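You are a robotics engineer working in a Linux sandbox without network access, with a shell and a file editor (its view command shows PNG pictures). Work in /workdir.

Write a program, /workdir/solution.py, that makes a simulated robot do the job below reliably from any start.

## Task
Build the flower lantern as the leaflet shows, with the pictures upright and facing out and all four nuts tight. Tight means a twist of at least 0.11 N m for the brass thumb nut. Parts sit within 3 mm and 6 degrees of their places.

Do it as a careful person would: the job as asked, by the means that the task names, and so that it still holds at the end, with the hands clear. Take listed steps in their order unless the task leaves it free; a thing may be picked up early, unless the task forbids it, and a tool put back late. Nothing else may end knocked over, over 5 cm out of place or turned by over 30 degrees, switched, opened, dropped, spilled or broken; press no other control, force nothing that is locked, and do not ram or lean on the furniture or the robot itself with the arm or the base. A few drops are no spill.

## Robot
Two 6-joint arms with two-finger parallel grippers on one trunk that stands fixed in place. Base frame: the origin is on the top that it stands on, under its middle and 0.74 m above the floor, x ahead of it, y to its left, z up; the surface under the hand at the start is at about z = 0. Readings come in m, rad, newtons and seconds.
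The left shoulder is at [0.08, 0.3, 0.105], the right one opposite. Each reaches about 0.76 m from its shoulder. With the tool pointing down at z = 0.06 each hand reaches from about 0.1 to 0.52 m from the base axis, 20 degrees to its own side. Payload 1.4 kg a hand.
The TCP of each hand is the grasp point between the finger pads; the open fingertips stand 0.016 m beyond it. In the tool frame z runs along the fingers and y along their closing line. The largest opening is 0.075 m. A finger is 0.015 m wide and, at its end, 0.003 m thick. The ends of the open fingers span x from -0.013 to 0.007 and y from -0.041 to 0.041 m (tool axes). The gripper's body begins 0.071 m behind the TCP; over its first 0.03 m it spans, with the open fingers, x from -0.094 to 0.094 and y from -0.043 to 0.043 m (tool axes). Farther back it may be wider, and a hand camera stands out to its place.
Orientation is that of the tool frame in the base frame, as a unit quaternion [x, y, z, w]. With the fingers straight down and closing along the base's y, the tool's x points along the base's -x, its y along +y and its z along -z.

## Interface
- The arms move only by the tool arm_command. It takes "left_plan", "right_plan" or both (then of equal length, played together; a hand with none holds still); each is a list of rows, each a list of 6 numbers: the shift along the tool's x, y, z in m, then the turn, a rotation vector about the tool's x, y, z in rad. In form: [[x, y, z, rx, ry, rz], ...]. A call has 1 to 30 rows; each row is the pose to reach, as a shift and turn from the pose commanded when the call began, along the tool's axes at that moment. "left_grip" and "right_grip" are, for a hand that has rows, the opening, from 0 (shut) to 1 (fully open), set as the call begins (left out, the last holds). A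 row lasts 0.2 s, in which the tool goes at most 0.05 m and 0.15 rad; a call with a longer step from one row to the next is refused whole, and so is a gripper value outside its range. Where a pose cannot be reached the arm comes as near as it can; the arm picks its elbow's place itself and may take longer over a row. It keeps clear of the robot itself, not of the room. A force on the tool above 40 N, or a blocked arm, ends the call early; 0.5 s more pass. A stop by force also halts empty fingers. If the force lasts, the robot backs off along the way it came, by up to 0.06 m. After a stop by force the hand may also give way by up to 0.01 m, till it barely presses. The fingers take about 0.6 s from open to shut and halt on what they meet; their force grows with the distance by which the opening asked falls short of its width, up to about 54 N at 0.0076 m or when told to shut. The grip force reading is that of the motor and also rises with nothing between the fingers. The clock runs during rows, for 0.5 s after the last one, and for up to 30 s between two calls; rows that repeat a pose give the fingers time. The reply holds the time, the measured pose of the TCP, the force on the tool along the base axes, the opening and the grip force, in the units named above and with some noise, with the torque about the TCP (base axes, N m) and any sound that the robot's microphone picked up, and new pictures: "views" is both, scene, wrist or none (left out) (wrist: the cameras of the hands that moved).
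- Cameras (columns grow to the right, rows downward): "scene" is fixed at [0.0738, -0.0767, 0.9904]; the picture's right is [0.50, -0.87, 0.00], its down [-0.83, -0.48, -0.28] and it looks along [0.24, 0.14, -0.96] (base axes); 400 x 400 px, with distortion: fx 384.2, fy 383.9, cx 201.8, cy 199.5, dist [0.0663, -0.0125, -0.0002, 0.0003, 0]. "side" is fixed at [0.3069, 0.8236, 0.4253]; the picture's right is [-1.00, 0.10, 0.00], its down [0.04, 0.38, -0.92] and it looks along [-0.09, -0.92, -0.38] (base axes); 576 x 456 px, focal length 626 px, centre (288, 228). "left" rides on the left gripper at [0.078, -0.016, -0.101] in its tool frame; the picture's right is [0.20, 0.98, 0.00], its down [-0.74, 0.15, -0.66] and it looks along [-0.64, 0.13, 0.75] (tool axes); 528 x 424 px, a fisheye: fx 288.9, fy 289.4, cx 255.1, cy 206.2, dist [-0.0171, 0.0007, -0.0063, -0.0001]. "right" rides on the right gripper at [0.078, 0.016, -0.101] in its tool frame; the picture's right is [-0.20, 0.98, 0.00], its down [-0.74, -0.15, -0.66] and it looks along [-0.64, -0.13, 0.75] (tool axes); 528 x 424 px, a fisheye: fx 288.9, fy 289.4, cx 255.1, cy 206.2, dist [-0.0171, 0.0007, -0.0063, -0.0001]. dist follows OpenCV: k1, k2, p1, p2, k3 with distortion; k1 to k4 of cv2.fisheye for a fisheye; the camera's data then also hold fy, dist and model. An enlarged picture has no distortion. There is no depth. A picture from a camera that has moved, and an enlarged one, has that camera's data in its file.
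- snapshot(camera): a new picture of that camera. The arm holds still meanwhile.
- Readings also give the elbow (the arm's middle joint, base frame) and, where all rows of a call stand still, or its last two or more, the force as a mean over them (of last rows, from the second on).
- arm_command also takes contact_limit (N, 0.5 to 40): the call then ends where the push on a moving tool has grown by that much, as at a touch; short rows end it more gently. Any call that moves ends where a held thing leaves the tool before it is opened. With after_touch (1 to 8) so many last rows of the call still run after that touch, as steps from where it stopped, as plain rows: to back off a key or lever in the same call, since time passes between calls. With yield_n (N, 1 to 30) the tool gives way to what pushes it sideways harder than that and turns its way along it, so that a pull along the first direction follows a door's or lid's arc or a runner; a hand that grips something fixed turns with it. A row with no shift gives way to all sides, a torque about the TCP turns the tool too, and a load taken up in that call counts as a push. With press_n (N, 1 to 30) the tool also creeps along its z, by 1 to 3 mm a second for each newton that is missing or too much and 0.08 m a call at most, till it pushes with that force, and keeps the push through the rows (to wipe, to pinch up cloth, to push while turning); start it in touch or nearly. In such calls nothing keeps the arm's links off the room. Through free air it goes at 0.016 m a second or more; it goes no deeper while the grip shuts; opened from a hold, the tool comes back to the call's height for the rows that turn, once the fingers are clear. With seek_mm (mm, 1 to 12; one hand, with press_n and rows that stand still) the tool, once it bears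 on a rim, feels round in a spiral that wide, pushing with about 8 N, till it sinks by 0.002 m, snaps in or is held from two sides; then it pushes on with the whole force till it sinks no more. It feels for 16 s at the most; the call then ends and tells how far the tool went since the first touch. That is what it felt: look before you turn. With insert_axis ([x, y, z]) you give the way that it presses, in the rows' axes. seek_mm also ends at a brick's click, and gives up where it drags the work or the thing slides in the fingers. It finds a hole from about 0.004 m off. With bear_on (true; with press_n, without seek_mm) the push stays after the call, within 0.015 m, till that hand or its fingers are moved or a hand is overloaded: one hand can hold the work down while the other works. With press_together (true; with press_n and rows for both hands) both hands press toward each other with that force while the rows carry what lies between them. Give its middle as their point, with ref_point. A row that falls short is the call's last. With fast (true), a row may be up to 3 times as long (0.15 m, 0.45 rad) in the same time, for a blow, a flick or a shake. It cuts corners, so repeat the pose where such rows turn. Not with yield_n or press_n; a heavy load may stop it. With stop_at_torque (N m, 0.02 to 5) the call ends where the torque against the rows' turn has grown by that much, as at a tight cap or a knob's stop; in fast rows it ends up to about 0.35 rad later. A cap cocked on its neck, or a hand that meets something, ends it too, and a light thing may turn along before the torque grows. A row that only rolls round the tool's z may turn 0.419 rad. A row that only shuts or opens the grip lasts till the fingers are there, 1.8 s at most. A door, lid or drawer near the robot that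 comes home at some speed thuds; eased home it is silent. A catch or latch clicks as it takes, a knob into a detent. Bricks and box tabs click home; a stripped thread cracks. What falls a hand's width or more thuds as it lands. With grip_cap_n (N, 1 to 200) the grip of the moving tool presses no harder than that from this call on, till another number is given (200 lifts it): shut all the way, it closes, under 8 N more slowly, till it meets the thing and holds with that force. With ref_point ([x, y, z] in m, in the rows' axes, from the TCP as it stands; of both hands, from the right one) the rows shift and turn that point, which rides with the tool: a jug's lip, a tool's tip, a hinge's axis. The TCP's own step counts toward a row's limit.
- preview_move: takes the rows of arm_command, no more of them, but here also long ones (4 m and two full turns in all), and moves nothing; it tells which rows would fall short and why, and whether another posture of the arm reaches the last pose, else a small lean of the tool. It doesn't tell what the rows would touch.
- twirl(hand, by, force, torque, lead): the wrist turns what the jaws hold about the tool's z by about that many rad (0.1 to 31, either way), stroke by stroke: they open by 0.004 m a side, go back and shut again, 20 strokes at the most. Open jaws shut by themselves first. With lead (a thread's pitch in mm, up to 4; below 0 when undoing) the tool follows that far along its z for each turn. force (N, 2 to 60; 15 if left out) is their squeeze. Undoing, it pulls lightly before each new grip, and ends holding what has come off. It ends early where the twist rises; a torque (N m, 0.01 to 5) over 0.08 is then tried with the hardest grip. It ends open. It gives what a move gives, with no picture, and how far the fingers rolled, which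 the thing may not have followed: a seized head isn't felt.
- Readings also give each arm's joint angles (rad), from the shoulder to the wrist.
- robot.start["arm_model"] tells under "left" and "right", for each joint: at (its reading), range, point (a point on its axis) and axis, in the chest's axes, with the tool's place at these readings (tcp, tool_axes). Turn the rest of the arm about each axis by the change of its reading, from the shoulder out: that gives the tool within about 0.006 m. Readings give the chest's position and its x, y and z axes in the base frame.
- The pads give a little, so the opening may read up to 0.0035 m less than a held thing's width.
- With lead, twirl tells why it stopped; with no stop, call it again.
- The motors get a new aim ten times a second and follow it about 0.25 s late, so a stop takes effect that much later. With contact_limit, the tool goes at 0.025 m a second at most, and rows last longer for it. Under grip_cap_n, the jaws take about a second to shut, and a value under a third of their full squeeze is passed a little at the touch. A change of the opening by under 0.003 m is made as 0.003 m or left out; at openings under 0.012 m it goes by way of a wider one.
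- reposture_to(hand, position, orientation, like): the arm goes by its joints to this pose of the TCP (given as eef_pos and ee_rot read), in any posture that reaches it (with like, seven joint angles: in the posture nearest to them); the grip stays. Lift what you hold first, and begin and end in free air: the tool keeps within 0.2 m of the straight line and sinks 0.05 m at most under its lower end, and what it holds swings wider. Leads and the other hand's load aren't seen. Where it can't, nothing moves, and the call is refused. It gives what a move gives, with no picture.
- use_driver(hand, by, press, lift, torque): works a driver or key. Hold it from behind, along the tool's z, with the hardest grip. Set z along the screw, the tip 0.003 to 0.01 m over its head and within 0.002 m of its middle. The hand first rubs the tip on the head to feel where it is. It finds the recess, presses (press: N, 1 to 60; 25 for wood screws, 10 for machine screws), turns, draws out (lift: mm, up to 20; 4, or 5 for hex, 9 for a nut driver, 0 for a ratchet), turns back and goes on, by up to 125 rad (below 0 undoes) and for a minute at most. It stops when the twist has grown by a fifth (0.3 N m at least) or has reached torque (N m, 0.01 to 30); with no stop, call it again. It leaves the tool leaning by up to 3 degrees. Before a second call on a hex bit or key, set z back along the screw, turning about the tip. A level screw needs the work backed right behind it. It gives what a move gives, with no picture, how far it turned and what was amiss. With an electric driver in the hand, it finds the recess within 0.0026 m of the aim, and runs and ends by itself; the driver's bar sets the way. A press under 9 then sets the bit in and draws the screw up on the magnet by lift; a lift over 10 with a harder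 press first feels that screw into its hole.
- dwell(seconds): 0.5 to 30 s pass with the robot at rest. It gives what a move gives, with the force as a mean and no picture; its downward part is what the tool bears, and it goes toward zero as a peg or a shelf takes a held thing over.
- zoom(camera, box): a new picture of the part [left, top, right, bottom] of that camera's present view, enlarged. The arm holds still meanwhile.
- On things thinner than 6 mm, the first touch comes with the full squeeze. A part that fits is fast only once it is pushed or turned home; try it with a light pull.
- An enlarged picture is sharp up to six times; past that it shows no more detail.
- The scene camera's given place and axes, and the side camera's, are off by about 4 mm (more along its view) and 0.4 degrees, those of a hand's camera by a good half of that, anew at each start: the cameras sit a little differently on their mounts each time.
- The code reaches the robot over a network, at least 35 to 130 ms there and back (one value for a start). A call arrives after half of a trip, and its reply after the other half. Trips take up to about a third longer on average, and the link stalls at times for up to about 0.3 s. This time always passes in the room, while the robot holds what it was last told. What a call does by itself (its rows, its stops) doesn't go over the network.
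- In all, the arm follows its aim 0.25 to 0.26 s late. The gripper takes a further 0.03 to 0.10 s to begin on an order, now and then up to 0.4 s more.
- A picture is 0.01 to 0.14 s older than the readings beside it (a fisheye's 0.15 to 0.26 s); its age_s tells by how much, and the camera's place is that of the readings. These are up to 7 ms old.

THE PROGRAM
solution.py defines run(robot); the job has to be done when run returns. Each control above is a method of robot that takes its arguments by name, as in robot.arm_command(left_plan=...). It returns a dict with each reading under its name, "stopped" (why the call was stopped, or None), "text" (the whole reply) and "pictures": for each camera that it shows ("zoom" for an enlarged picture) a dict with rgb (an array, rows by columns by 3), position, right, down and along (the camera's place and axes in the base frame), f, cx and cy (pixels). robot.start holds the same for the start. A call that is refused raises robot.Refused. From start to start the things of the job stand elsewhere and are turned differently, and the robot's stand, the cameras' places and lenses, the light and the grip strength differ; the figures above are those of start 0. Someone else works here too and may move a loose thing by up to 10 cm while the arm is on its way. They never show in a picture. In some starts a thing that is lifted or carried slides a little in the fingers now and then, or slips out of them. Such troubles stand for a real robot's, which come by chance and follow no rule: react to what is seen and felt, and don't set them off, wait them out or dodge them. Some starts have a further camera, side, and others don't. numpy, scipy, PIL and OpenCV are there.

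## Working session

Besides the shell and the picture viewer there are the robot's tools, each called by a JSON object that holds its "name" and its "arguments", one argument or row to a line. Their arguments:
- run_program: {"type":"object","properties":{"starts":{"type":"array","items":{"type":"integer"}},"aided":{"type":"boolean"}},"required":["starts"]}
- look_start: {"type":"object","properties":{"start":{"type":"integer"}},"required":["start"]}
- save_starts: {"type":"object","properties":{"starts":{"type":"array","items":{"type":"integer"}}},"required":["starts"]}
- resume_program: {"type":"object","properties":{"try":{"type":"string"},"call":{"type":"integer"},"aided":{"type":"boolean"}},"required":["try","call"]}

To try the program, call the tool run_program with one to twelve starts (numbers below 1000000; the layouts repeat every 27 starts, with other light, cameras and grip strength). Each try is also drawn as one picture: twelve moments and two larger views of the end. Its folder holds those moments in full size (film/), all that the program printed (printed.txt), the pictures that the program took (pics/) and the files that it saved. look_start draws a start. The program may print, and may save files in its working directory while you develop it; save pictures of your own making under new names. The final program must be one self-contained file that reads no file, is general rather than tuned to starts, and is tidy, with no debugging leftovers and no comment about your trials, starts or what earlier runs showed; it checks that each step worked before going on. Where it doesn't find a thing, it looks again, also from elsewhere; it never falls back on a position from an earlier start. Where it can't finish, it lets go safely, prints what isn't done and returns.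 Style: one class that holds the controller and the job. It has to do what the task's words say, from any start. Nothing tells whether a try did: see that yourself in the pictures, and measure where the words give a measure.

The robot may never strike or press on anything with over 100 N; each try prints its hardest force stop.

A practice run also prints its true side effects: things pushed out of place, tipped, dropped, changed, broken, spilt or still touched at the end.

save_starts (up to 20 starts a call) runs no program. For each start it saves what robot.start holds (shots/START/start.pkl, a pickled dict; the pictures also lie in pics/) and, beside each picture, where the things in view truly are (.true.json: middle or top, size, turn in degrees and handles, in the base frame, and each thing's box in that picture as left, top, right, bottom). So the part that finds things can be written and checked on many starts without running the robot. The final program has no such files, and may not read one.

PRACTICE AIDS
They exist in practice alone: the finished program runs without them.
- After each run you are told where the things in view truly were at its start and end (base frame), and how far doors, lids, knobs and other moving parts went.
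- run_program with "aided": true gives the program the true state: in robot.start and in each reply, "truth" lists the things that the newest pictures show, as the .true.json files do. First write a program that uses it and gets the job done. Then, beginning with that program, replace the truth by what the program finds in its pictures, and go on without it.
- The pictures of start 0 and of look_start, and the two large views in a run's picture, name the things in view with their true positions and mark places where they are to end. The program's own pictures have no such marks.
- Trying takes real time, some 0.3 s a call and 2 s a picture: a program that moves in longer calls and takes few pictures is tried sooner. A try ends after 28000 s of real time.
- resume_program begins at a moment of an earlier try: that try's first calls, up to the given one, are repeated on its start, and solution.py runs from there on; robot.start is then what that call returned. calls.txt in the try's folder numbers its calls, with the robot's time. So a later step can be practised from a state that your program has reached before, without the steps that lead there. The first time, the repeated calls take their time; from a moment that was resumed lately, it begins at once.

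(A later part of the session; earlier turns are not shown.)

```bash
cd /workdir/dev; wc -l p[0-9]_*.py; ls; cat p0_head.py
```

```text
   453 p0_head.py
   274 p1_arm.py
   247 p2_see.py
   134 p3_look.py
   270 p4_plan.py
   438 p5_job.py
   219 p6_find.py
   128 p7_top.py
  2163 total
a.txt
b.txt
bak
bak2
bak3
bak4
bak5
basic.py
cal.pkl
cal.py
cal2.py
dbg.py
dm.py
e1.py
e10.py
e11.py
e12.py
e13.py
e14.py
e15.py
e16.py
e17.py
e18.py
e2.py
e3.py
e4.py
e5.py
e6.py
e7.py
e8.py
e9.py
ed.py
kin.py
m0.txt
m1.txt
m2.txt
mk.sh
mock.py
mont.py
o0.txt
o1.txt
off.py
p0_head.py
p1_arm.py
p2_see.py
p3_look.py
p4_plan.py
p5_job.py
p6_find.py
p7_top.py
pic.py
show.py
slides.py
sv.py
t1.py
t10.py
t11.py
t12.py
t13.py
t14.py
t15.py
t16.py
t17.py
t18.py
t19.py
t2.py
t20.py
t21.py
t22.py
t23.py
t24.py
t25.py
t26.py
t27.py
t28.py
t29.py
t3.py
t30.py
t31.py
t32.py
t33.py
t34.py
t35.py
t36.py
t37.py
t38.py
t4.py
t40.py
t41.py
t42.py
t43.py
t44.py
t5.py
t50.py
t51.py
t52.py
t6.py
t7.py
t8.py
t9.py
truth.py
vis0.py
vis1.py
x1.py
x10.py
x11.py
x12.py
x2.py
x3.py
x4.py
x5.py
x6.py
x7.py
x8.py
x9.py
xh.py
"""Builds the flower lantern: candle, posts, panels, top frame, nuts, roof.

The arms' readings are degrees off, so each hand camera is located on the grid of the cutting mat, and an
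error model of each arm is learnt from that as the job goes on. Parts are located by fitting their edges in
enlarged pictures. All poses are 4 x 4 matrices in the base frame; a part's origin is the middle of its foot.
"""
import collections
import contextlib
import functools
import itertools
import time
from types import SimpleNamespace as Record

import cv2
import numpy as np
from scipy import ndimage
from scipy.sparse.csgraph import dijkstra
from scipy.spatial import ConvexHull, KDTree
from scipy.spatial.transform import Rotation

MM, DEG = 1e-3, np.pi / 180
X, Y, Z = np.eye(3)
HANDS = {"left": 1.0, "right": -1.0}

# The arm: shoulder, link lengths, joint ranges, and the gripper's offset from its roll axis.
FOOT, SHOULDER = np.array([0.06, 0.3, 0.105]), 0.02
UPPER, FORE, BEND = 0.264, np.hypot(0.245, 0.06), np.arctan2(0.06, 0.245)
WRIST, TOOL = 0.074, np.array([0.044, 0.0, 0.1662])
Q_MIN = np.array([-2.583, -1.5359, 0.48, -1.5359, 0.0349, -2.0595])
Q_MAX = np.array([3.019, 2.0595, 3.0543, 1.5359, 3.1067, 2.0595])
OVERTRAVEL = 2 * DEG
LEVERS = np.array([0.45, 0.45, 0.35, 0.25, 0.2, 0.13])
FULL_OPENING, FINGER_END, ROOM = 0.075, 0.016, 0.012
STEEP = 35  # degrees of lean beyond which the hand's camera hardly sees what is under the fingers
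STICTION, BACKLASH = np.array([4.0, 3.5, 4.0, 5.0, 4.0, 4.0]) * 1e-3, 0.05 * DEG
STIFFNESS, DRAG_TORQUES = np.array([80.0, 80.0, 75.0, 12.0, 7.0, 5.0]), np.array([3.5, 3.0, 3.0, 1.8, 1.3, 0.7])

# The left hand's camera and motors in its tool frame, and how far they stay from the axes of the arm's first links.
HAND_BALLS = (((0.087, -0.018, -0.112, 1), 0.072), ((-0.025, 0, -0.12, 1), 0.137))

# An arm's error model, with the expected size of each term: the pose of its foot, each joint's offset, gain,
# backlash and passing play, the sag of the three pitch joints, and the pose of its camera on the mount.
FOOT_ERROR, OFFSET, GAIN, LASH, PLAY, SAG, MOUNT = [slice(a, b) for a, b in itertools.pairwise((0, 6, 12, 18, 24, 30, 33, 39))]
ERROR_SIZES = np.repeat([9 * MM, 0.8 * DEG, 1.8 * DEG, 0.007, 0.08 * DEG, 0.06 * DEG, 0.02, 2.5 * MM, 0.3 * DEG],
                        [3, 3, 6, 6, 6, 6, 3, 3, 3])
PARKED = np.array([-1.2, -0.15, 1.35, 1.45, np.pi / 2, 0.0])
Q_USUAL = np.array([0.0, 0.1, 1.5, 1.2, 1.57, 0.0])

# The mat, and the lines of its grid that are printed half a millimetre off the pitch.
MAT_HALF, MAT_TOP, PITCH = np.array([0.14, 0.31]), 0.009, 0.02
LEAFLET_GAP, LEAFLET_LEAN, CLUTTER = 0.015, 30 * DEG, 0.08
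ODD_LINES = ([-1, 6], [-14, -13, -1, 1, 3, 8, 13, 14])

# The kit.
BASE, PLATE, POCKET, POCKET_FLOOR, RECESS, RECESS_FLOOR = 0.13, 0.0219, 0.0192, 0.016, 0.0201, 0.0165
SPAN, ROD, THREAD, ROD_TOP = 0.09, 0.00235, 0.118, 0.135
POST, POST_H, GROOVE, CORE, BORE = 0.018, 0.102, 0.0044, 0.01, 0.003
PANEL, PANEL_T, PANEL_H, STAND_H = 0.079, 0.003, 0.095, 0.014
SLOT_PLAY, RACKS = 3 * DEG, {f"panel leaning by {lean} degrees in its stand": lean * DEG for lean in (-3, 3, -4.5, 4.5, -6, 6)}
FRAME, FRAME_T, WINDOW, HOLE = 0.1201, 0.0079, 0.056, 0.00315
NUT, NUT_H, NUT_FLAT, NUT_CH, NUT_BORE, COLLAR, COLLAR_H = 0.0091, 0.014, 0.00795, 0.013, 0.0028, 0.0055, 0.004
NUT_MIDDLE, NUT_START, THREAD_PITCH = 0.0084, 0.005, 0.0008
CANDLE, CANDLE_H, FLAME = 0.0191, 0.0412, np.outer(np.linspace(0.045, 0.055, 6), Z)
ROOF, LIP, LIP_H, EAVES, DOME, KNOB, KNOB_FOOT, ROOF_H = 0.066, 0.054, 0.007, 0.0098, 0.031, 0.009, 0.0287, 0.0407


def turn(vector):
    return cv2.Rodrigues(np.array(vector, float))[0]


def pose(position=(0, 0, 0), rotation=None):
    matrix = np.eye(4)
    matrix[:3, 3] = position
    if rotation is not None:
        matrix[:3, :3] = turn(rotation) if np.ndim(rotation) == 1 else rotation
    return matrix


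def spin(axis, angles):
    """Turns about the x, y or z axis (0, 1, 2), one for each angle."""
    i, j = (axis + 1) % 3, (axis + 2) % 3
    matrix = np.tile(np.eye(4), (*np.shape(angles), 1, 1))
    matrix[..., i, i] = matrix[..., j, j] = np.cos(angles)
    matrix[..., j, i], matrix[..., i, j] = np.sin(angles), -np.sin(angles)
    return matrix


def leaning(position, heading, lean):
    """The tool with its fingers down, leaning toward a heading; its camera is then behind it."""
    return pose(position) @ spin(2, heading) @ spin(1, np.pi - lean)


def inverse(a):
    return np.linalg.inv(a)


def place(a, points):
    return np.asarray(points, float) @ a[:3, :3].T + a[:3, 3]


def nudge(a, step):
    """Shifts a pose and turns it about its own origin, both along the base axes."""
    return pose(a[:3, 3] + step[:3], turn(step[3:]) @ a[:3, :3])


def gap(a, b):
    """The step that nudges pose a onto pose b."""
    return np.r_[b[:3, 3] - a[:3, 3], Rotation.from_matrix(b[:3, :3] @ a[:3, :3].T).as_rotvec()]


def line(a, b, shift=0.01, angle=0.1):
    """The poses on the straight way from a to b, a left out, at most a shift and an angle apart."""
    step = gap(a, b)
    count = int(max(np.linalg.norm(step[:3]) / shift, np.linalg.norm(step[3:]) / angle)) + 1
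    return np.array([nudge(a, step * (i + 1) / count) for i in range(count)])


def unit(v):
    return v / (np.linalg.norm(v, axis=-1, keepdims=True) + 1e-12)


def wrap(angle, period=2 * np.pi):
    return (angle + period / 2) % period - period / 2


def yaw_of(a):
    return np.arctan2(a[1, 0] - a[0, 1], a[0, 0] + a[1, 1])


def tilt_of(a):
    return np.arccos(np.clip(a[2, 2], -1, 1))


def level(a):
    return pose(a[:3, 3], Z * yaw_of(a))


def spread(shift, angle, axes=None):
    """The covariance of a pose from standard deviations along and about the given axes."""
    axes = np.kron(np.eye(2), np.eye(3) if axes is None else axes[:3, :3])
    return axes @ np.diag(np.r_[np.ones(3) * shift, np.ones(3) * angle] ** 2) @ axes.T


def flat(shift, angle):
    """The covariance of the pose of something that stands level at a known height."""
    return spread([shift, shift, 0.15 * MM], [0.06 * DEG, 0.06 * DEG, angle])


def carried(cov, arm):
    """The covariance of a pose that rides, at the end of a lever arm, on a pose with the given covariance."""
    lever = np.eye(6)
    lever[:3, 3:] = np.cross(arm, np.eye(3))
    return lever @ cov @ lever.T


def square(side, at=(0, 0), other=None):
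    return np.array([[1, 1], [-1, 1], [-1, -1], [1, -1]]) * [side / 2, (other or side) / 2] + at


def circle(radius, at=(0, 0), count=24):
    angles = np.arange(count) * 2 * np.pi / count
    return np.c_[np.cos(angles), np.sin(angles)] * radius + at


def prism(polygon, z0, z1):
    return np.array([[*corner, z] for corner in polygon for z in (z0, z1)])


def solid(corners):
    """The planes of the convex hull of some corners."""
    return np.unique(ConvexHull(corners).equations.round(6), axis=0)


def dots(corners, spacing=0.005):
    """Points all over the convex hull of some corners."""
    points = []
    for a, b, c in corners[ConvexHull(corners).simplices]:
        a, b, c = min((a, b, c), (b, c, a), (c, a, b), key=lambda t: np.linalg.norm(t[1] - t[2]))
        u, v = [np.linspace(0, 1, int(np.linalg.norm(d) / spacing * 2) + 2) for d in (b - a, c - b)]
        points.append((a + u[:, None, None] * (b - a + v[:, None] * (c - b))).reshape(-1, 3))
    points = np.concatenate(points)
    points = points[np.argsort(-np.linalg.norm(points - corners.mean(0), axis=1))]
    return points[np.unique(np.round(points / spacing), axis=0, return_index=True)[1]]


def body(bodies, **more):
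    """A rigid body made of convex solids, each given by its corners."""
    return Record(corners=np.concatenate(bodies), solids=[solid(corners) for corners in bodies],
                  dots=np.concatenate([dots(corners) for corners in bodies]), **more)


def edge(a, b, face_a, face_b, rounding=0.0, spacing=0.004):
    """Samples of an edge between two faces: point, tangent, both normals and the rounding radius."""
    a, b = np.array(a, float), np.array(b, float)
    count = int(np.linalg.norm(b - a) / spacing + 0.37) + 1
    return [np.r_[a + (b - a) * (i + 0.5) / count, unit(b - a), face_a, face_b, rounding] for i in range(count)]


def rim(polygon, z, face=Z, wall=True, rounding=0.0, spacing=0.004):
    """The edges between a level face and a wall; where one of them is left out, they show with the other."""
    rows = []
    for a, b in zip(polygon, np.roll(polygon, -1, axis=0)):
        side = unit(np.cross([*(b - a), 0], Z))
        rows += edge([*a, z], [*b, z], side if face is None else face, side if wall else face, rounding, spacing)
    return rows


def block(polygon, z0, z1, rounding=0.0, spacing=0.004):
    """All edges of an upright prism."""
    rows = rim(polygon, z1, Z, True, rounding, spacing) + rim(polygon, z0, -Z, True, rounding, spacing)
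    for a, b, c in zip(np.roll(polygon, 1, axis=0), polygon, np.roll(polygon, -1, axis=0)):
        sides = unit(np.cross([[*(b - a), 0], [*(c - b), 0]], Z))
        rows += edge([*b, z0], [*b, z1], *sides, rounding, spacing)
    return rows


def barrel(radius, z0, z1, at=(0, 0), spacing=0.004):
    """The two outlines of an upright cylinder: its axis, rounded by its radius."""
    return [row for side in (1, -1) for row in edge([*at, z0], [*at, z1], 0 * Z, side * Z, radius, spacing)]


def kit_shapes():
    """For each kind of part: its edge samples and the convex solids that it fills."""
    rods = square(SPAN)
    base = block(square(BASE), 0, PLATE, 0.4 * MM, 0.008) + rim(circle(RECESS), PLATE, wall=False, spacing=1)
    for at in rods:
        base += rim(square(POCKET, at), PLATE, wall=False, spacing=0.006)
        base += barrel(ROD, THREAD + MM, ROD_TOP - 2 * MM, at, 0.002) + barrel(ROD, PLATE + 0.01, THREAD, at, 0.012)
        base += rim(circle(ROD - MM, at, 8), ROD_TOP, wall=False)

    post = rim(circle(BORE, count=12), POST_H, wall=False)
    far, near, core = POST / 2, GROOVE / 2, CORE / 2
    for quarter in range(4):
        r = turn(Z * quarter * np.pi / 2)
        u, v = r[:, 0], r[:, 1]
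        post += edge(far * (u + v), far * (u + v) + POST_H * Z, u, v, 0.5 * MM, 0.006)
        for side in (v, -v):
            lip, corner = far * u + near * side, far * (u + side)
            post += edge(lip, lip + POST_H * Z, u, u, 0.0, 0.01)
            post += edge(lip, corner, u, -Z, 0.5 * MM, 0.002)
            post += edge(lip + POST_H * Z, corner + POST_H * Z, u, Z, 0.5 * MM, 0.002)
            post += edge(lip + POST_H * Z, core * u + near * side + POST_H * Z, Z, Z, 0.0, 0.003)
        post += edge(core * u - near * v + POST_H * Z, core * u + near * v + POST_H * Z, Z, Z, 0.0, 0.003)

    frame = block(square(FRAME), 0, FRAME_T, 0.4 * MM, 0.006) + rim(square(WINDOW), FRAME_T, wall=False, spacing=0.006)
    for at in rods:
        frame += rim(circle(HOLE, at, 12), FRAME_T, wall=False)
    arm, width = (FRAME + WINDOW) / 4, (FRAME - WINDOW) / 2
    bars = [square(width, (s * arm, 0), FRAME) for s in (1, -1)] + [square(FRAME, (0, s * arm), width) for s in (1, -1)]

    nut = rim(circle(NUT_FLAT), NUT_H, wall=False) + rim(circle(NUT_BORE, count=16), NUT_H, wall=False)
    nut += rim(circle(NUT - 0.1 * MM), NUT_CH, None) + rim(circle(NUT), COLLAR_H, -Z)
    nut += barrel(NUT + 0.1 * MM, COLLAR_H, NUT_CH, spacing=0.0015)
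    nut += rim(circle(NUT_BORE, count=16), 0, -Z, wall=False) + rim(circle(COLLAR), 0, -Z) + rim(circle(COLLAR), 3 * MM, None)
    nut += barrel(COLLAR, 0, 3 * MM, spacing=0.001)

    candle = rim(circle(CANDLE, count=32), CANDLE_H, rounding=1.5 * MM) + rim(circle(CANDLE, count=32), 0, -Z, rounding=MM)
    candle += barrel(CANDLE, 0.003, CANDLE_H - 0.003, spacing=0.003)

    roof = rim(square(ROOF), EAVES, rounding=0.4 * MM) + rim(square(ROOF), LIP_H, -Z, rounding=0.4 * MM)
    roof += rim(circle(KNOB), ROOF_H, rounding=1.8 * MM) + barrel(KNOB, KNOB_FOOT + MM, ROOF_H - 2 * MM, spacing=0.0015)
    roof += rim(circle(KNOB), KNOB_FOOT, -Z, rounding=0.3 * MM) + rim(circle(DOME, count=32), EAVES, wall=False, spacing=1)

    sheet = square(PANEL, other=PANEL_T)
    panel = block(sheet, 0, PANEL_H, 0.2 * MM)
    for end, (z, face) in itertools.product((1, -1), ((0, -Z), (PANEL_H, Z))):
        panel += edge([end * PANEL / 2, -MM, z], [end * PANEL / 2, MM, z], end * X, face, 0.2 * MM, 0.14 * MM)
    parts = dict(
        base=(base, [prism(square(BASE), 0, PLATE)] + [prism(circle(ROD, at, 6), PLATE, ROD_TOP) for at in rods]),
        post=(post, [prism(square(POST), 0, POST_H)]),
        panel=(panel, [prism(sheet, 0, PANEL_H)]),
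        frame=(frame, [prism(bar, 0, FRAME_T) for bar in bars]),
        nut=(nut, [prism(circle(NUT, count=12), COLLAR_H, NUT_H), prism(circle(COLLAR, count=8), 0, COLLAR_H)]),
        candle=(candle, [prism(circle(CANDLE, count=10), 0, CANDLE_H), prism(square(0.008), CANDLE_H, 0.061)]),
        roof=(roof, [np.r_[prism(square(ROOF), LIP_H, EAVES), prism(square(LIP), 0, MM), prism(square(0.02), 0.02, 0.023)],
                     prism(circle(KNOB, count=8), 0.023, ROOF_H)]))
    stand = square(0.09, other=0.022)
    parts["stand"] = (block(stand, 0, STAND_H), [prism(stand, 0, STAND_H)])
    for name, lean in RACKS.items():
        rows, play = np.array([row for row in panel if row[2] > STAND_H + MM]), np.sign(lean) * SLOT_PLAY
        tilt = spin(0, play) @ pose(Z * STAND_H, X * (lean - play)) @ pose(-Z * STAND_H)
        rows[:, :12] = np.c_[place(tilt, rows[:, :3]), rows[:, 3:12] @ np.kron(np.eye(3), tilt[:3, :3].T)]
        parts[name] = (parts["stand"][0] + list(rows), parts["stand"][1] + [place(tilt, prism(sheet, 0, PANEL_H))])
    parts["peg"] = (barrel(0.002, 0, 0.01), [prism(circle(0.003, count=4), 0, 0.012)])
    rails = [square(0.008, (s * SPAN / 2, 0), 0.14) for s in (1, -1)]
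    parts["rails"] = (rim(rails[0], 0.009) + rim(rails[1], 0.009), [prism(rail, 0, 0.0085) for rail in rails])
    return {kind: body(bodies, edges=np.array(rows)) for kind, (rows, bodies) in parts.items()}


@functools.lru_cache(maxsize=None)
def gripper_shape(side, opening_mm):
    """The hand in its tool frame: the fingers' ends, their roots, rail, motors, camera and strut."""
    def slab(x0, x1, y0, y1, z):
        return [[x, y, z] for x in (x0, x1) for y in (y0, y1)]

    half, eye = opening_mm / 2, -18 * side
    ends = [slab(-5.5, 7, s * half, s * (half + 2.5), 16) + slab(-33, 7, s * half, s * (half + 6.5), -12) for s in (1, -1)]
    roots = [end[4:] + slab(-96, 8, s * (half + 1), s * (half + 24), -50) + slab(-96, 8, s * half, s * (half + 25), -69)
             for s, end in zip((1, -1), ends)]
    rest = [slab(-97, 8, -38, 38, -58) + slab(-97, 8, -43, 43, -72) + slab(-97, 8, -43, 43, -86),
            np.r_[prism(circle(31, (-44, 0), 8), -140, -86), slab(-93, -70, -25, 25, -108)],
            prism(circle(88, (-44, 0), 8), -230, -136),
            slab(70, 104, eye - 15, eye + 15, -112) + slab(86, 90, eye - 15, eye + 15, -129) + slab(84, 94, eye - 15, eye + 15, -95),
            slab(-14, -13, -6, 6, -117) + slab(-14, -13, -6, 6, -127) + slab(75, 76, eye - 5, eye + 5, -108) + slab(75, 76, eye - 5, eye + 5, -118)]
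    bodies = [np.array(corners) * MM for corners in ends + roots + rest]
    return Record(corners=np.concatenate(bodies), solids=[solid(corners) for corners in bodies])


SHAPES = kit_shapes()
MAT_SPOTS = np.array([[x, y, 0] for x in np.arange(-0.13, 0.135, 0.02) for y in np.arange(-0.29, 0.295, 0.02)])
TABLE_SPOTS = np.array([[x, y, 0] for x in np.arange(-0.35, 0.155, 0.02) for y in np.arange(-0.47, 0.475, 0.02)])
MAT_EDGES = np.array(rim(square(2 * MAT_HALF[0], other=2 * MAT_HALF[1]), 0, None, spacing=0.008))
SIDE_SPOTS = np.array([[x, side * y, z] for x in np.arange(-0.35, 0.155, 0.02) for y in np.arange(0.375, 0.66, 0.02)
                       for side in (1, -1) for z in (0.02, 0.05, CLUTTER)])
POLE = dots(np.r_[prism(circle(0.05, (-0.005, 0), 8), 0, 0.05), prism(circle(0.03, (-0.08, 0), 8), 0.35, 0.4)], 0.015)
PARKED_ARM = dots(np.r_[prism(circle(0.06, (0.065, 0.31), 8), 0, 0.1), prism(circle(0.06, (0.055, 0.28), 8), 0.32, 0.43)], 0.02)


# The parts that can be stood up again: the height of their middle, and how far from it along their axis they are
# taken, how high the fingertips stay, and by how much they are then turned; a squat part falls the last degrees.
TIPPING = dict(candle=Record(middle=CANDLE_H / 2, along=0.0, tips=0.01, angle=79 * DEG),
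               post=Record(middle=POST_H / 2, along=0.025, tips=0.002, angle=90 * DEG),
               nut=Record(middle=NUT_MIDDLE, along=0.0, tips=0.002, angle=79 * DEG))


def resting(kind, tilt):
    """A part's pose when it is tilted about its y axis and rests on the level z = 0, its middle over the origin."""
    at = spin(1, tilt) @ pose(-Z * TIPPING[kind].middle)
    return pose(-Z * place(at, SHAPES[kind].corners)[:, 2].min()) @ at


def grasp(spot, heading, lean, lowest):
    """The tool's pose that pinches over a spot, with the lowest corner of its fingertips at a given height."""
    tool = leaning([*spot, 0], heading, lean) @ pose([0.001, 0, -0.011])
    return pose(Z * (lowest - place(tool, [[0.007, 0, FINGER_END], [-0.0055, 0, FINGER_END]])[:, 2].min())) @ tool


def centred(in_hand, planned):
    """A thing's pose in the tool frame once the fingers have centred it and squared it up."""
    pivot = pose(Z * 0.005)
    return pivot @ nudge(np.eye(4), gap(np.eye(4), inverse(pivot) @ in_hand @ planned @ pivot) * [1, 0, 1, 0, 1, 0]) @ inverse(planned @ pivot)


def handling(width, force, symmetry, rise, gates, play, spots, headings, leans, best_lean, tips, rest=0.0, room=ROOM, aside=0.0, spare=0.0):
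    """How a kind of part is held and put in place.

    symmetry: how many turns leave it looking the same; rise: how far the fingers must rise to be clear of it;
    gates: the heights over its seat at which it enters something; play: how far off it may be there;
    rest: how high over its seat it comes to rest by itself; room: how much wider the fingers open to take it;
    aside, spare: how far beside and above its way in it waits, clear of what it would hit if it had slid in the fingers.
    """
    options = list(itertools.product(spots, headings, leans, tips))
    return Record(width=width, force=force, turns=spin(2, np.arange(symmetry) * 2 * np.pi / symmetry),
                  rise=rise, gates=gates, play=play, drop=gates[0] + 0.012, rest=rest, gape=width + room, aside=aside, spare=spare,
                  grasps=np.array([grasp(spot, heading * DEG, lean * DEG, tip) for spot, heading, lean, tip in options]),
                  costs=np.array([abs(lean - best_lean) / 20 + (lean > STEEP) + 0.3 * (spots.index(spot) > 0) + 0.3 * tips.index(tip)
                                  for spot, _, lean, tip in options]))


COUNTS = dict(base=1, candle=1, post=4, panel=4, frame=1, nut=4, roof=1)
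MIDDLE, BAR = [(0, 0)], (FRAME + WINDOW) / 4
HANDLING = dict(
    candle=handling(2 * CANDLE, 20, 24, 0.05, [PLATE - RECESS_FLOOR], MM, MIDDLE, [0], range(-20, 50, 5), 15, [0.022, 0.03]),
    post=handling(POST, 30, 4, 0.052, [ROD_TOP - POCKET_FLOOR, PLATE - POCKET_FLOOR], MM, MIDDLE, [0], range(5, 60, 5), 15, [0.06, 0.072], spare=0.014),
    panel=handling(PANEL_T, 40, 1, 0.04, [POCKET_FLOOR + POST_H - PLATE], 0.6 * MM,
                   MIDDLE + [(0.012, 0), (-0.012, 0)], [0, 180], range(-45, 60, 5), 15, [0.072, 0.06], room=0.027, aside=0.0125, spare=0.014),
    frame=handling((FRAME - WINDOW) / 2, 50, 4, 0.03, [ROD_TOP - POCKET_FLOOR - POST_H], MM,
                   [(0, BAR)], [0, 180], range(0, 45, 5), 5, [-0.004, 0.001]),
    nut=handling(2 * NUT, 25, 24, 0.03, [ROD_TOP - POCKET_FLOOR - POST_H - FRAME_T], 0.6 * MM,
                  MIDDLE, [0], range(-20, 50, 5), 10, [0.003], NUT_START),
    roof=handling(2 * KNOB, 40, 4, 0.03, [LIP_H], MM, MIDDLE, range(0, 90, 15), range(-20, 45, 5), 10, [0.027]))


# A panel's four poses that fill the same space, and the frames of the edges that it can stand on, its foot first.
FLIPS = np.array([pose(Z * PANEL_H / 2, axis * np.pi) @ pose(-Z * PANEL_H / 2) for axis in (0 * X, X, Y, Z)])
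FOOTINGS = [Record(frame=pose(Z * PANEL_H / 2, Y * quarters * np.pi / 2) @ pose(-Z * height / 2), width=width, height=height)
            for quarters, width, height in ((0, PANEL, PANEL_H), (1, PANEL_H, PANEL), (-1, PANEL_H, PANEL), (2, PANEL, PANEL_H))]

# Points on a panel's edges, each with a direction in which the fingers may reach in, and how wide they are open then.
EDGE_SPOTS = np.array([footing.frame @ leaning([side * share * footing.width / 2, 0, footing.height], heading * DEG, 0)
                       @ spin(1, side * np.cos(heading * DEG) * lean * DEG)
                       for footing, heading, side in itertools.product(FOOTINGS, (0, 180), (1, -1))
                       for share, lean in ((0.2, 0), (0.7, 0), (0.3, 25), (0.75, 25), (1, 45))])
SCOOP_GAPE, CAGE_GAPE = 0.02, 0.012


def sign(layers, period, rest=np.eye(4), least=0.15):
    """What gives a thing away in one of its resting poses: its materials at some heights, and the turn that repeats it."""
    return Record(layers=layers, period=period, rest=rest, least=least)


# Colours as logarithms of their ratios to the mat's green: red over green, green over blue, and weighted brightness.
TINTS = dict(mat=(0, 0, 0), table=(0.38, -0.19, 0.07), slate=(0.39, -0.2, -0.07), cream=(0.43, 0.0, 0.07),
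             beech=(0.58, 0.19, -0.01), walnut=(0.71, 0.07, -0.02), brass=(0.55, 0.6, -0.03),
             red=(1.15, -0.3, 0), blue=(0.45, -0.6, 0))
SIGNS = dict(
    base=[sign({0.02: "walnut"}, 90, least=0.03)],
    post=[sign(dict.fromkeys((0.025, 0.055, 0.085), "beech"), 1), sign({0.01: "beech"}, 180, resting("post", np.pi / 2), 0.25)],
    panel=[sign(dict.fromkeys((0.03, 0.06, 0.09), "cream"), 180)],
    frame=[sign({0.013: "walnut"}, 90, pose(Z * 0.009)), sign({0.005: "walnut"}, 90)],
    candle=[sign({0.012: "cream", 0.032: "cream"}, 1)],
    roof=[sign({0.008: "slate", 0.036: "brass"}, 90)],
    nut=[sign({0.008: "brass"}, 1)])
RAILS = sign({0.005: "beech"}, 180, least=0.002)

# The shares of a thing's edges that have to be met for it to be still there, to be located, and to be beyond doubt.
GLIMPSED, SEEN, SURE = 0.33, 0.45, 0.6

# An arm is known after so many views of the grid.
ANCHORS = 7

# The lantern is moved for a part that would cost more to fit, and for nuts that are far from both arms' feet.
AWKWARD, EASY_REACH = dict(panel=2.9, nut=4.3), 0.32

# So many steps may be spent on getting one more part in place.
ATTEMPTS = 12

# A nut is tight from 0.11 N m. The twist felt at the wrist also holds the friction of wrist and thread.
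# Where something slips before it is surely enough, it has to be firm over so many steps of five degrees.
TWIST_SEATED, TWIST_FIRM, TWIST_ENOUGH, FIRM_STEPS = 0.075, 0.15, 0.235, 8
PRESSES = (9, 9, 11, 7, 13, 9)
STROKE_STEPS = np.array([0.075, 0.075, 0.1, 0.14, 0.14, 0.39])


class Trouble(Exception):
    """A step that did not work out, and the thing, if any, that has to be searched for."""

    def __init__(self, what, lost=None):
        super().__init__(what)
        self.lost = lost


class LanternBuilder:
    """The controller of both arms, and the job."""

    def __init__(self, robot):
        self.robot, self.rng = robot, np.random.default_rng(0)
        self.failures = (Trouble, robot.Refused, ValueError)  # a fit or a search may have nothing to go on
        self.things = [Record(kind=kind, shape=SHAPES[kind], pose=np.eye(4), state="lost", home=None, seat=None, tight=False, firm_steps=0)
                       for kind, count in COUNTS.items() for _ in range(count)]
        self.mat, self.base = None, self.things[0]
        self.views, self.unseen, self.ceiling = [], None, np.zeros((0, 3))
        self.working, self.stopped, self.steered = None, False, False
        self.arms = {}
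        for name, side in HANDS.items():
            lens = self.make_view(name, robot.start["pictures"][name])
            self.arms[name] = Record(name=name, side=side, lens=lens, q=None, lash=np.zeros(6), bias=np.zeros(6),
                                     error=np.zeros(len(ERROR_SIZES)), cov=np.diag(ERROR_SIZES ** 2),
                                     goal=PARKED, shunned=[], anchors=0, looks=0, green=None, held=None, in_hand=None, in_eye=None, width=FULL_OPENING)
        self.take_readings(robot.start)
        for arm in self.arms.values():
            arm.command, arm.mount = arm.read, inverse(arm.read) @ arm.lens.read
```

```bash
cd /workdir/dev; cat p4_plan.py
```

```text
    # ------------------------------------------------------------------ planning

    def loose(self, kind):
        return [thing for thing in self.things if thing.kind == kind and thing.state == "loose"]

    def placed(self, kind=None):
        return [thing for thing in self.things if thing.state == "placed" and kind in (None, thing.kind)]

    def free_seats(self, kind):
        """Where the missing parts of a kind belong, in the frame of the lantern's base."""
        top = POCKET_FLOOR + POST_H
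        first = dict(candle=pose(Z * RECESS_FLOOR), post=pose([SPAN / 2, SPAN / 2, POCKET_FLOOR]),
                     panel=pose([0, -SPAN / 2, PLATE]), frame=pose(Z * top),
                     nut=pose([SPAN / 2, SPAN / 2, top + FRAME_T]), roof=pose(Z * (top + FRAME_T - LIP_H)))[kind]
        return np.array([seat for seat in spin(2, np.arange(COUNTS[kind]) * np.pi / 2) @ first
                         if all(np.linalg.norm((seat - part.seat)[:3, 3]) > 0.01 for part in self.placed(kind))])

    def free_spots(self, thing):
        """Some poses for setting a thing down, each in many turns: where it is, and the roomiest places on the mat."""
        radius = np.linalg.norm(thing.shape.corners[:, :2], axis=1).max()
        spots = place(self.mat, MAT_SPOTS[(abs(MAT_SPOTS[:, :2]) < MAT_HALF - radius - 0.015).all(1)])
        room = np.minimum(KDTree(self.obstacles([thing])[:, :2]).query(spots[:, :2])[0] - radius, 0.06)
        picks = [np.r_[thing.pose[:2, 3], self.floor(thing.pose[:3, 3])]]
        for spot in spots[np.argsort(0.05 * spots[:, 0] - room)][:np.sum(room > 0.02)]:
            if len(picks) < 20 and np.linalg.norm(spot - picks, axis=1).min() > 0.035:
                picks.append(spot)
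        return np.concatenate([pose(spot) @ spin(2, np.arange(0, 360, 15) * DEG) for spot in picks])

    @staticmethod
    def above(arm, tools, height, lean=2.0):
        """Poses over some others, the fingertips straight up, the hand leaning outward as the wrist needs it."""
        tips = tools[..., :3, 3] + tools[..., :3, 2] * FINGER_END
        outward = unit((tips - FOOT * [1, arm.side, 1]) * [1, 1, 0])
        leans = Rotation.from_rotvec(np.cross(outward, Z).reshape(-1, 3) * lean * height).as_matrix()
        raised = tools.copy()
        raised[..., :3, :3] = leans.reshape(*tips.shape, 3) @ tools[..., :3, :3]
        raised[..., :3, 3] = tips + Z * height - raised[..., :3, 2] * FINGER_END
        return raised

    def reachable(self, arm, tools):
        """The first of some poses that an arm reaches with ease, or else the one that it reaches best."""
        return tools[np.argmax(np.minimum(self.slack(arm, self.aim(arm, np.array(tools))), 0.02))]

    def strain(self, arm, tools, rise=0.0, drop=0.0):
        """A cost for coming down to poses: low where the joints are well within their ranges and no step has just failed."""
        q = self.aim(arm, np.array([tools, self.above(arm, pose(Z * drop) @ tools, rise)]))
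        slack = self.slack(arm, q).min(0)
        cost = 0.06 / (abs(slack) + 0.02) + 0.25 * abs(q[0, ..., 5]) + 0.4 * (not arm.anchors)
        cost = cost + sum(np.exp(-((q[0] - failed) ** 2).sum(-1) / 0.15) for failed in arm.shunned)
        return np.where(slack > 0.025, cost, np.inf)

    def crowding(self, arm, tool, top, cloud, width):
        """A cost for how near an open hand comes to things between two poses."""
        room = self.hand_clearance(arm, np.r_[[tool], line(tool, top, 0.012)], cloud, width)
        return max(0.0, 0.006 / room - 0.75) if room > 0.002 else np.inf

    def plan(self, thing, starts, ends, drop, grasps, costs, start_costs=0.0, end_costs=0.0):
        """The best way to bring a thing from one of some like poses to one of some others; or None."""
        how, options = HANDLING[thing.kind], []
        for arm in self.arms.values():
            take = self.strain(arm, starts @ grasps[:, None], how.rise) + start_costs
            give = self.strain(arm, ends @ grasps[:, None], drop=drop) + end_costs
            total = costs[:, None, None] + take[:, :, None] + give[:, None]
            options += [(total[g, s, e], arm.name, g, s, e) for g, s, e in np.argwhere(np.isfinite(total))]
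        cloud, blockers, best = self.obstacles([thing]), self.blockers(thing), None
        middle = place(thing.pose, thing.shape.corners).mean(0, keepdims=True)

        @functools.lru_cache(maxsize=None)
        def crowding(name, g, index, giving):
            arm, tool = self.arms[name], (ends if giving else starts)[index] @ grasps[g]
            if giving:
                return self.crowding(arm, tool, pose(Z * drop) @ tool, cloud, how.width + ROOM)
            top = self.above(arm, tool, how.rise)
            return self.crowding(arm, tool, top, cloud, how.gape) + 3 * self.hidden((top @ arm.mount)[:3, 3], middle, blockers)[0]

        for cost, name, g, s, e in sorted(options):
            if best and cost >= best.cost:
                break
            for index, giving in ((s, False), (e, True)):
                cost += crowding(name, g, index, giving) if np.isfinite(cost) else 0
            if cost < (best.cost if best else np.inf):
                best = Record(cost=cost, thing=thing, arm=self.arms[name], grasp=grasps[g], start=starts[s], end=ends[e])
        return best

    def seatings(self, kind):
        """All poses in which a part of a kind fits into a free seat."""
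        return (self.base.pose @ self.free_seats(kind)[:, None] @ HANDLING[kind].turns).reshape(-1, 4, 4)

    def plan_seating(self, thing):
        """The best way to bring a thing that stands upright to a seat; or None."""
        how, ends = HANDLING[thing.kind], self.seatings(thing.kind)
        starts = thing.pose @ how.turns
        plan = self.plan(thing, starts, ends, how.drop, how.grasps, how.costs)
        if thing.kind == "nut" and (not plan or plan.cost > 3.5):
            askew = [pose(Z * (NUT_MIDDLE + MM), X * angle * DEG) @ pose(-Z * NUT_MIDDLE) for angle in (0, 7, -7, 14, -14)]
            plan = self.plan(thing, np.concatenate([starts @ tilt for tilt in askew]), ends, how.drop, how.grasps, how.costs,
                             np.repeat([0, 0.7, 0.7, 1.6, 1.6], len(starts)))
        return plan

    def plan_relay(self, thing):
        """The best way to move a thing that stands upright to a place from which it can be brought to a seat; or None."""
        how, spots, ends = HANDLING[thing.kind], self.free_spots(thing)[24:], self.seatings(thing.kind)
        next_time = np.min([self.strain(arm, spots @ how.grasps[:, None], how.rise)
                            + self.strain(arm, ends @ how.grasps[:, None], drop=how.drop).min(1, keepdims=True)
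                            for arm in self.arms.values()], axis=(0, 1))
        return self.plan(thing, thing.pose @ how.turns, spots, 0.03, how.grasps, how.costs, end_costs=next_time)

    def plan_seating_held(self, arm):
        """The best seat for the part that a hand holds, as it now lies in the fingers; or None."""
        how, cloud, ends = HANDLING[arm.held.kind], self.obstacles(), self.seatings(arm.held.kind)
        tools = ends @ inverse(arm.in_hand)
        costs = self.strain(arm, tools, drop=how.drop - 0.004)
        for i in np.flatnonzero(np.isfinite(costs)):
            costs[i] += self.crowding(arm, tools[i], pose(Z * how.drop) @ tools[i], cloud, how.width + ROOM)
        return Record(cost=costs.min(), thing=arm.held, arm=arm, end=ends[costs.argmin()]) if np.isfinite(costs.min()) else None

    def plan_tipping(self, thing):
        """The best way to tip a thing a quarter turn toward upright, or else to lay it where that can be done; or None.

        The hand leans one way as it takes the thing and the other way as it lets go.
        """
        def grasps(tilt, leans):
            return inverse(resting(kind, tilt)) @ np.array([
                grasp((way.along + 0.0025 * (lean < -20), 0), heading * DEG, lean * DEG, way.tips) for heading, lean in leans])

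        kind, cloud = thing.kind, self.obstacles([thing])
        how, way, lying = HANDLING[kind], TIPPING[kind], resting(kind, np.pi / 2)
        tipping, plain = [(0, -32), (180, 47)], list(itertools.product((0, 180), range(-20, 35, 10)))
        tilt = np.pi if tilt_of(thing.pose) > 135 * DEG else np.pi / 2
        either_end = np.array([np.eye(4), pose(Z * POST_H, X * np.pi)])
        starts = thing.pose @ (how.turns if tilt == np.pi else either_end[:2 if kind == "post" else 1])
        spots = self.free_spots(thing)
        next_time = np.full(len(spots), np.inf)
        for arm, held in itertools.product(self.arms.values(), grasps(np.pi / 2, tipping)):
            costs, hand = self.strain(arm, spots @ lying @ held, how.rise), gripper_shape(arm.side, round(how.gape / MM) + 10)
            for i in np.flatnonzero(costs < np.minimum(next_time, 2.5)):
                at = spots[i:i + 1] @ lying
                if self.clearance([(hand, at @ held), (thing.shape, at)], cloud, floor=False) > 0.012:
                    next_time[i] = costs[i]
        tipped = pose(Z * 0.002 * (kind != "post")) @ spots @ resting(kind, tilt - way.angle)
        return (self.plan(thing, starts, tipped, 0.03, grasps(tilt, tipping), np.zeros(2), end_costs=np.minimum(next_time, 5) * (tilt == np.pi))
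                or self.plan(thing, starts, spots @ resting(kind, tilt), 0.03, grasps(tilt, plain), np.zeros(len(plain)), end_costs=next_time))

    def plan_scoop(self, panel):
        """The best way to slip a finger under an edge of a fallen panel; or None.

        The fingers may slant against it, since it turns to lie flat between them as they shut and rise.
        """
        cloud, options, best = self.obstacles(), [], None
        up = np.sign((panel.pose @ EDGE_SPOTS)[:, 2, 1])
        for slant, depth, under in itertools.product((0, 12, 24, 34), (0.014, 0.009), (0.007, 0.004, 0.0025)):
            reach = pose(Z * (depth - FINGER_END))
            scoops = EDGE_SPOTS @ np.array([pose(-Y * s * PANEL_T / 2, X * s * slant * DEG) @ pose(Y * s * (SCOOP_GAPE / 2 - under)) @ reach for s in up])
            for arm in self.arms.values():
                tools = panel.pose @ scoops
                costs = np.maximum(self.strain(arm, tools, 0.06), self.strain(arm, tools @ pose(-Z * 0.03)))
                costs += slant / 30 + 0.5 * (depth < 0.01) + 0.5 * (1 + EDGE_SPOTS[:, 2, 2])
                options += [Record(cost=costs[i], thing=panel, arm=arm, scoop=scoops[i], grasp=EDGE_SPOTS[i] @ reach)
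                            for i in np.flatnonzero(np.isfinite(costs))]
        for plan in sorted(options, key=lambda plan: plan.cost):
            if best and plan.cost >= best.cost:
                break
            tool = panel.pose @ plan.scoop
            plan.cost += 2 * self.crowding(plan.arm, tool, tool @ pose(-Z * 0.03), cloud, SCOOP_GAPE)
            if plan.cost < (best.cost if best else np.inf):
                best = plan
        return best

    def plan_regrip(self, arm):
        """Where to stand a held panel on an edge, and how to grip it next: at its top, or at the corner that brings its top up."""
        facing, cloud = spin(2, np.pi * (arm.in_hand[1, 1] < 0)), self.obstacles()
        footing = max(FOOTINGS, key=lambda footing: 0.2 * footing.frame[2, 2] - (arm.in_hand @ footing.frame)[2, 2])
        frame = footing.frame @ facing
        if footing is FOOTINGS[0]:
            grasps = [grasp((0, 0), 0, 15 * DEG, footing.height - 0.023)]
        else:
            grasps = [grasp((side * (footing.width / 2 - 0.02), 0), 0, -side * 45 * DEG, footing.height - 0.024)
                      for side in (1, -1) if side * frame[2, 0] > -0.5]
        options = [(spot @ inverse(frame), frame @ held) for spot in self.free_spots(arm.held)[24:] for held in grasps]
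        slides = np.array([[end @ inverse(arm.in_hand), end @ held] for end, held in options])
        costs, best = self.strain(arm, slides, drop=0.03).sum(1), None
        for i in np.argsort(costs):
            if costs[i] >= (best.cost if best else np.inf):
                break
            cost = costs[i] + 3 * self.crowding(arm, *slides[i], cloud, CAGE_GAPE)
            if cost < (best.cost if best else np.inf) and self.hand_clearance(arm, pose(Z * 0.03) @ slides[i], cloud) > 0.012:
                best = Record(cost=cost, end=options[i][0], grasp=options[i][1])
        return best

    @staticmethod
    def overreach(points):
        """How far some points lie beyond the range in which an arm turns the lantern's nuts with ease."""
        feet = np.array([FOOT[:2] * [1, side] for side in HANDS.values()])
        return np.maximum(np.linalg.norm(points[..., None, :2] - feet, axis=-1).min(-1) - EASY_REACH, 0)

    def roomy_spot(self, part, turning):
        """Where to draw the lantern: away from a part and toward an arm, by a free way, with room to turn it if asked.

        Nuts count for less than the other things, since they give way.
        """
        def room(skip):
            cloud = KDTree(place(inverse(self.base.pose), self.obstacles([self.base, *self.placed(), *skip]))[:, :2])
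            on_way = cloud.query(np.linspace(0, shifts[:, :2], 5), p=np.inf)[0] - BASE / 2
            at_end = cloud.query(shifts[:, :2])[0] - BASE / np.sqrt(2) if turning else on_way[-1]
            return np.minimum(at_end, on_way.min(0) + max(ROOM - on_way[0, 0], 0))

        shifts = np.array(list(itertools.product(*[np.arange(-14, 15) * 0.005] * 2, [0])))
        centres = place(level(self.base.pose), shifts)
        on_mat = (MAT_HALF - BASE / 2 - abs(place(inverse(self.mat), centres)[:, :2])).min(1)
        others = np.array([thing.pose[:3, 3] for thing in self.loose("nut") * turning + [part]])
        apart = np.minimum(np.linalg.norm(centres[:, None] - others, axis=2), 0.15).min(1)
        return centres[np.argmax(5 * np.minimum(np.minimum(room(self.loose("nut")), on_mat), ROOM) + np.minimum(room([]), 0.008)
                                 + 0.3 * apart - 0.2 * self.overreach(centres) - 0.04 * np.linalg.norm(shifts, axis=1))]

    def plan_steering(self, part):
        """How best to move the lantern, by a part of it, so that it suits the next part; or None.

        For a panel it is also turned, till its empty sides can be reached.
        """
        middle, turning = self.base.pose[:3, 3], part.kind == "panel"
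        centre = self.roomy_spot(part, turning)
        if not turning and np.linalg.norm(centre - middle) < 0.012:
            return None
        half = 20 * turning
        bases = pose(centre) @ spin(2, np.arange(-half, half + 1) * 10 * DEG) @ pose(-middle) @ self.base.pose
        costs = 0.02 * abs(np.arange(-half, half + 1))
        if turning:
            how = HANDLING["panel"]
            tools = bases[:, None, None] @ self.free_seats("panel")[:, None] @ how.grasps
            seating = np.min([(self.strain(arm, tools, drop=how.drop) + self.strain(arm, part.pose @ how.grasps, how.rise)
                               + how.costs).min(2) for arm in self.arms.values()], axis=0)
            costs = costs + np.minimum(seating, seating.min() + 4).sum(1)
        best = None
        for handle, arm in itertools.product(self.placed("frame") or self.placed("panel") or self.placed("post"), self.arms.values()):
            how, cloud = HANDLING[handle.kind], self.obstacles([handle])
            grasps = (how.turns[:, None] @ how.grasps).reshape(-1, 4, 4)
            strain = self.strain(arm, bases[:, None] @ handle.on_base @ grasps, how.rise)
            strain[half] = np.maximum(strain[half], self.strain(arm, handle.pose @ grasps, how.rise))
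            worst = np.r_[np.maximum.accumulate(strain[half::-1])[:0:-1], np.maximum.accumulate(strain[half:])]
            total = costs[:, None] + 0.4 * (worst + np.tile(how.costs, len(how.turns))) + 1.5 * (not arm.anchors)
            for g in np.argsort(total.min(0)):
                end, tool = np.argmin(total[:, g]), handle.pose @ grasps[g]
                if total[end, g] >= (best.cost if best else np.inf):
                    break
                cost = total[end, g] + self.crowding(arm, tool, self.above(arm, tool, how.rise), cloud, how.gape)
                if cost < (best.cost if best else np.inf):
                    best = Record(cost=cost, thing=handle, arm=arm, grasp=grasps[g], start=handle.pose,
                                  bases=bases[np.linspace(half, end, abs(end - half) + 1).round().astype(int)])
        return best

    def plan_stroke(self, arm, axis):
        """The clockwise turn of the tool round a nut on its rod that runs it down the fastest; or None.

        Its rows are spaced so that no joint moves fast enough to take the fingers off the nut's axis.
        """
        radial, best = axis - FOOT * [1, arm.side, 1], None
        headings = np.arctan2(radial[1], radial[0]) + np.arange(120, -121, -2.5) * DEG
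        for lean in range(0, 34, 3):
            tools = pose(axis) @ spin(2, headings) @ grasp((0, 0), 0, lean * DEG, 0.0045)
            q = self.aim(arm, tools)
            lengths = (abs(np.gradient(q, axis=0)) / STROKE_STEPS).max(1)
            runs, count = ndimage.label((self.slack(arm, q) > 0.035) & (lengths < 0.3))
            for inside in (np.flatnonzero(runs == run + 1) for run in range(count)):
                angle, reached = headings[inside[0]] - headings[inside[-1]], np.cumsum(lengths[inside])
                pace = angle / (reached[-1] + 6)
                if angle > 60 * DEG and (not best or pace > best.pace):
                    rows = np.searchsorted(reached, np.linspace(reached[0], reached[-1], int(reached[-1]) + 2))
                    best = Record(arm=arm, pace=pace, angle=angle, tools=tools[inside[rows]])
        return best
```

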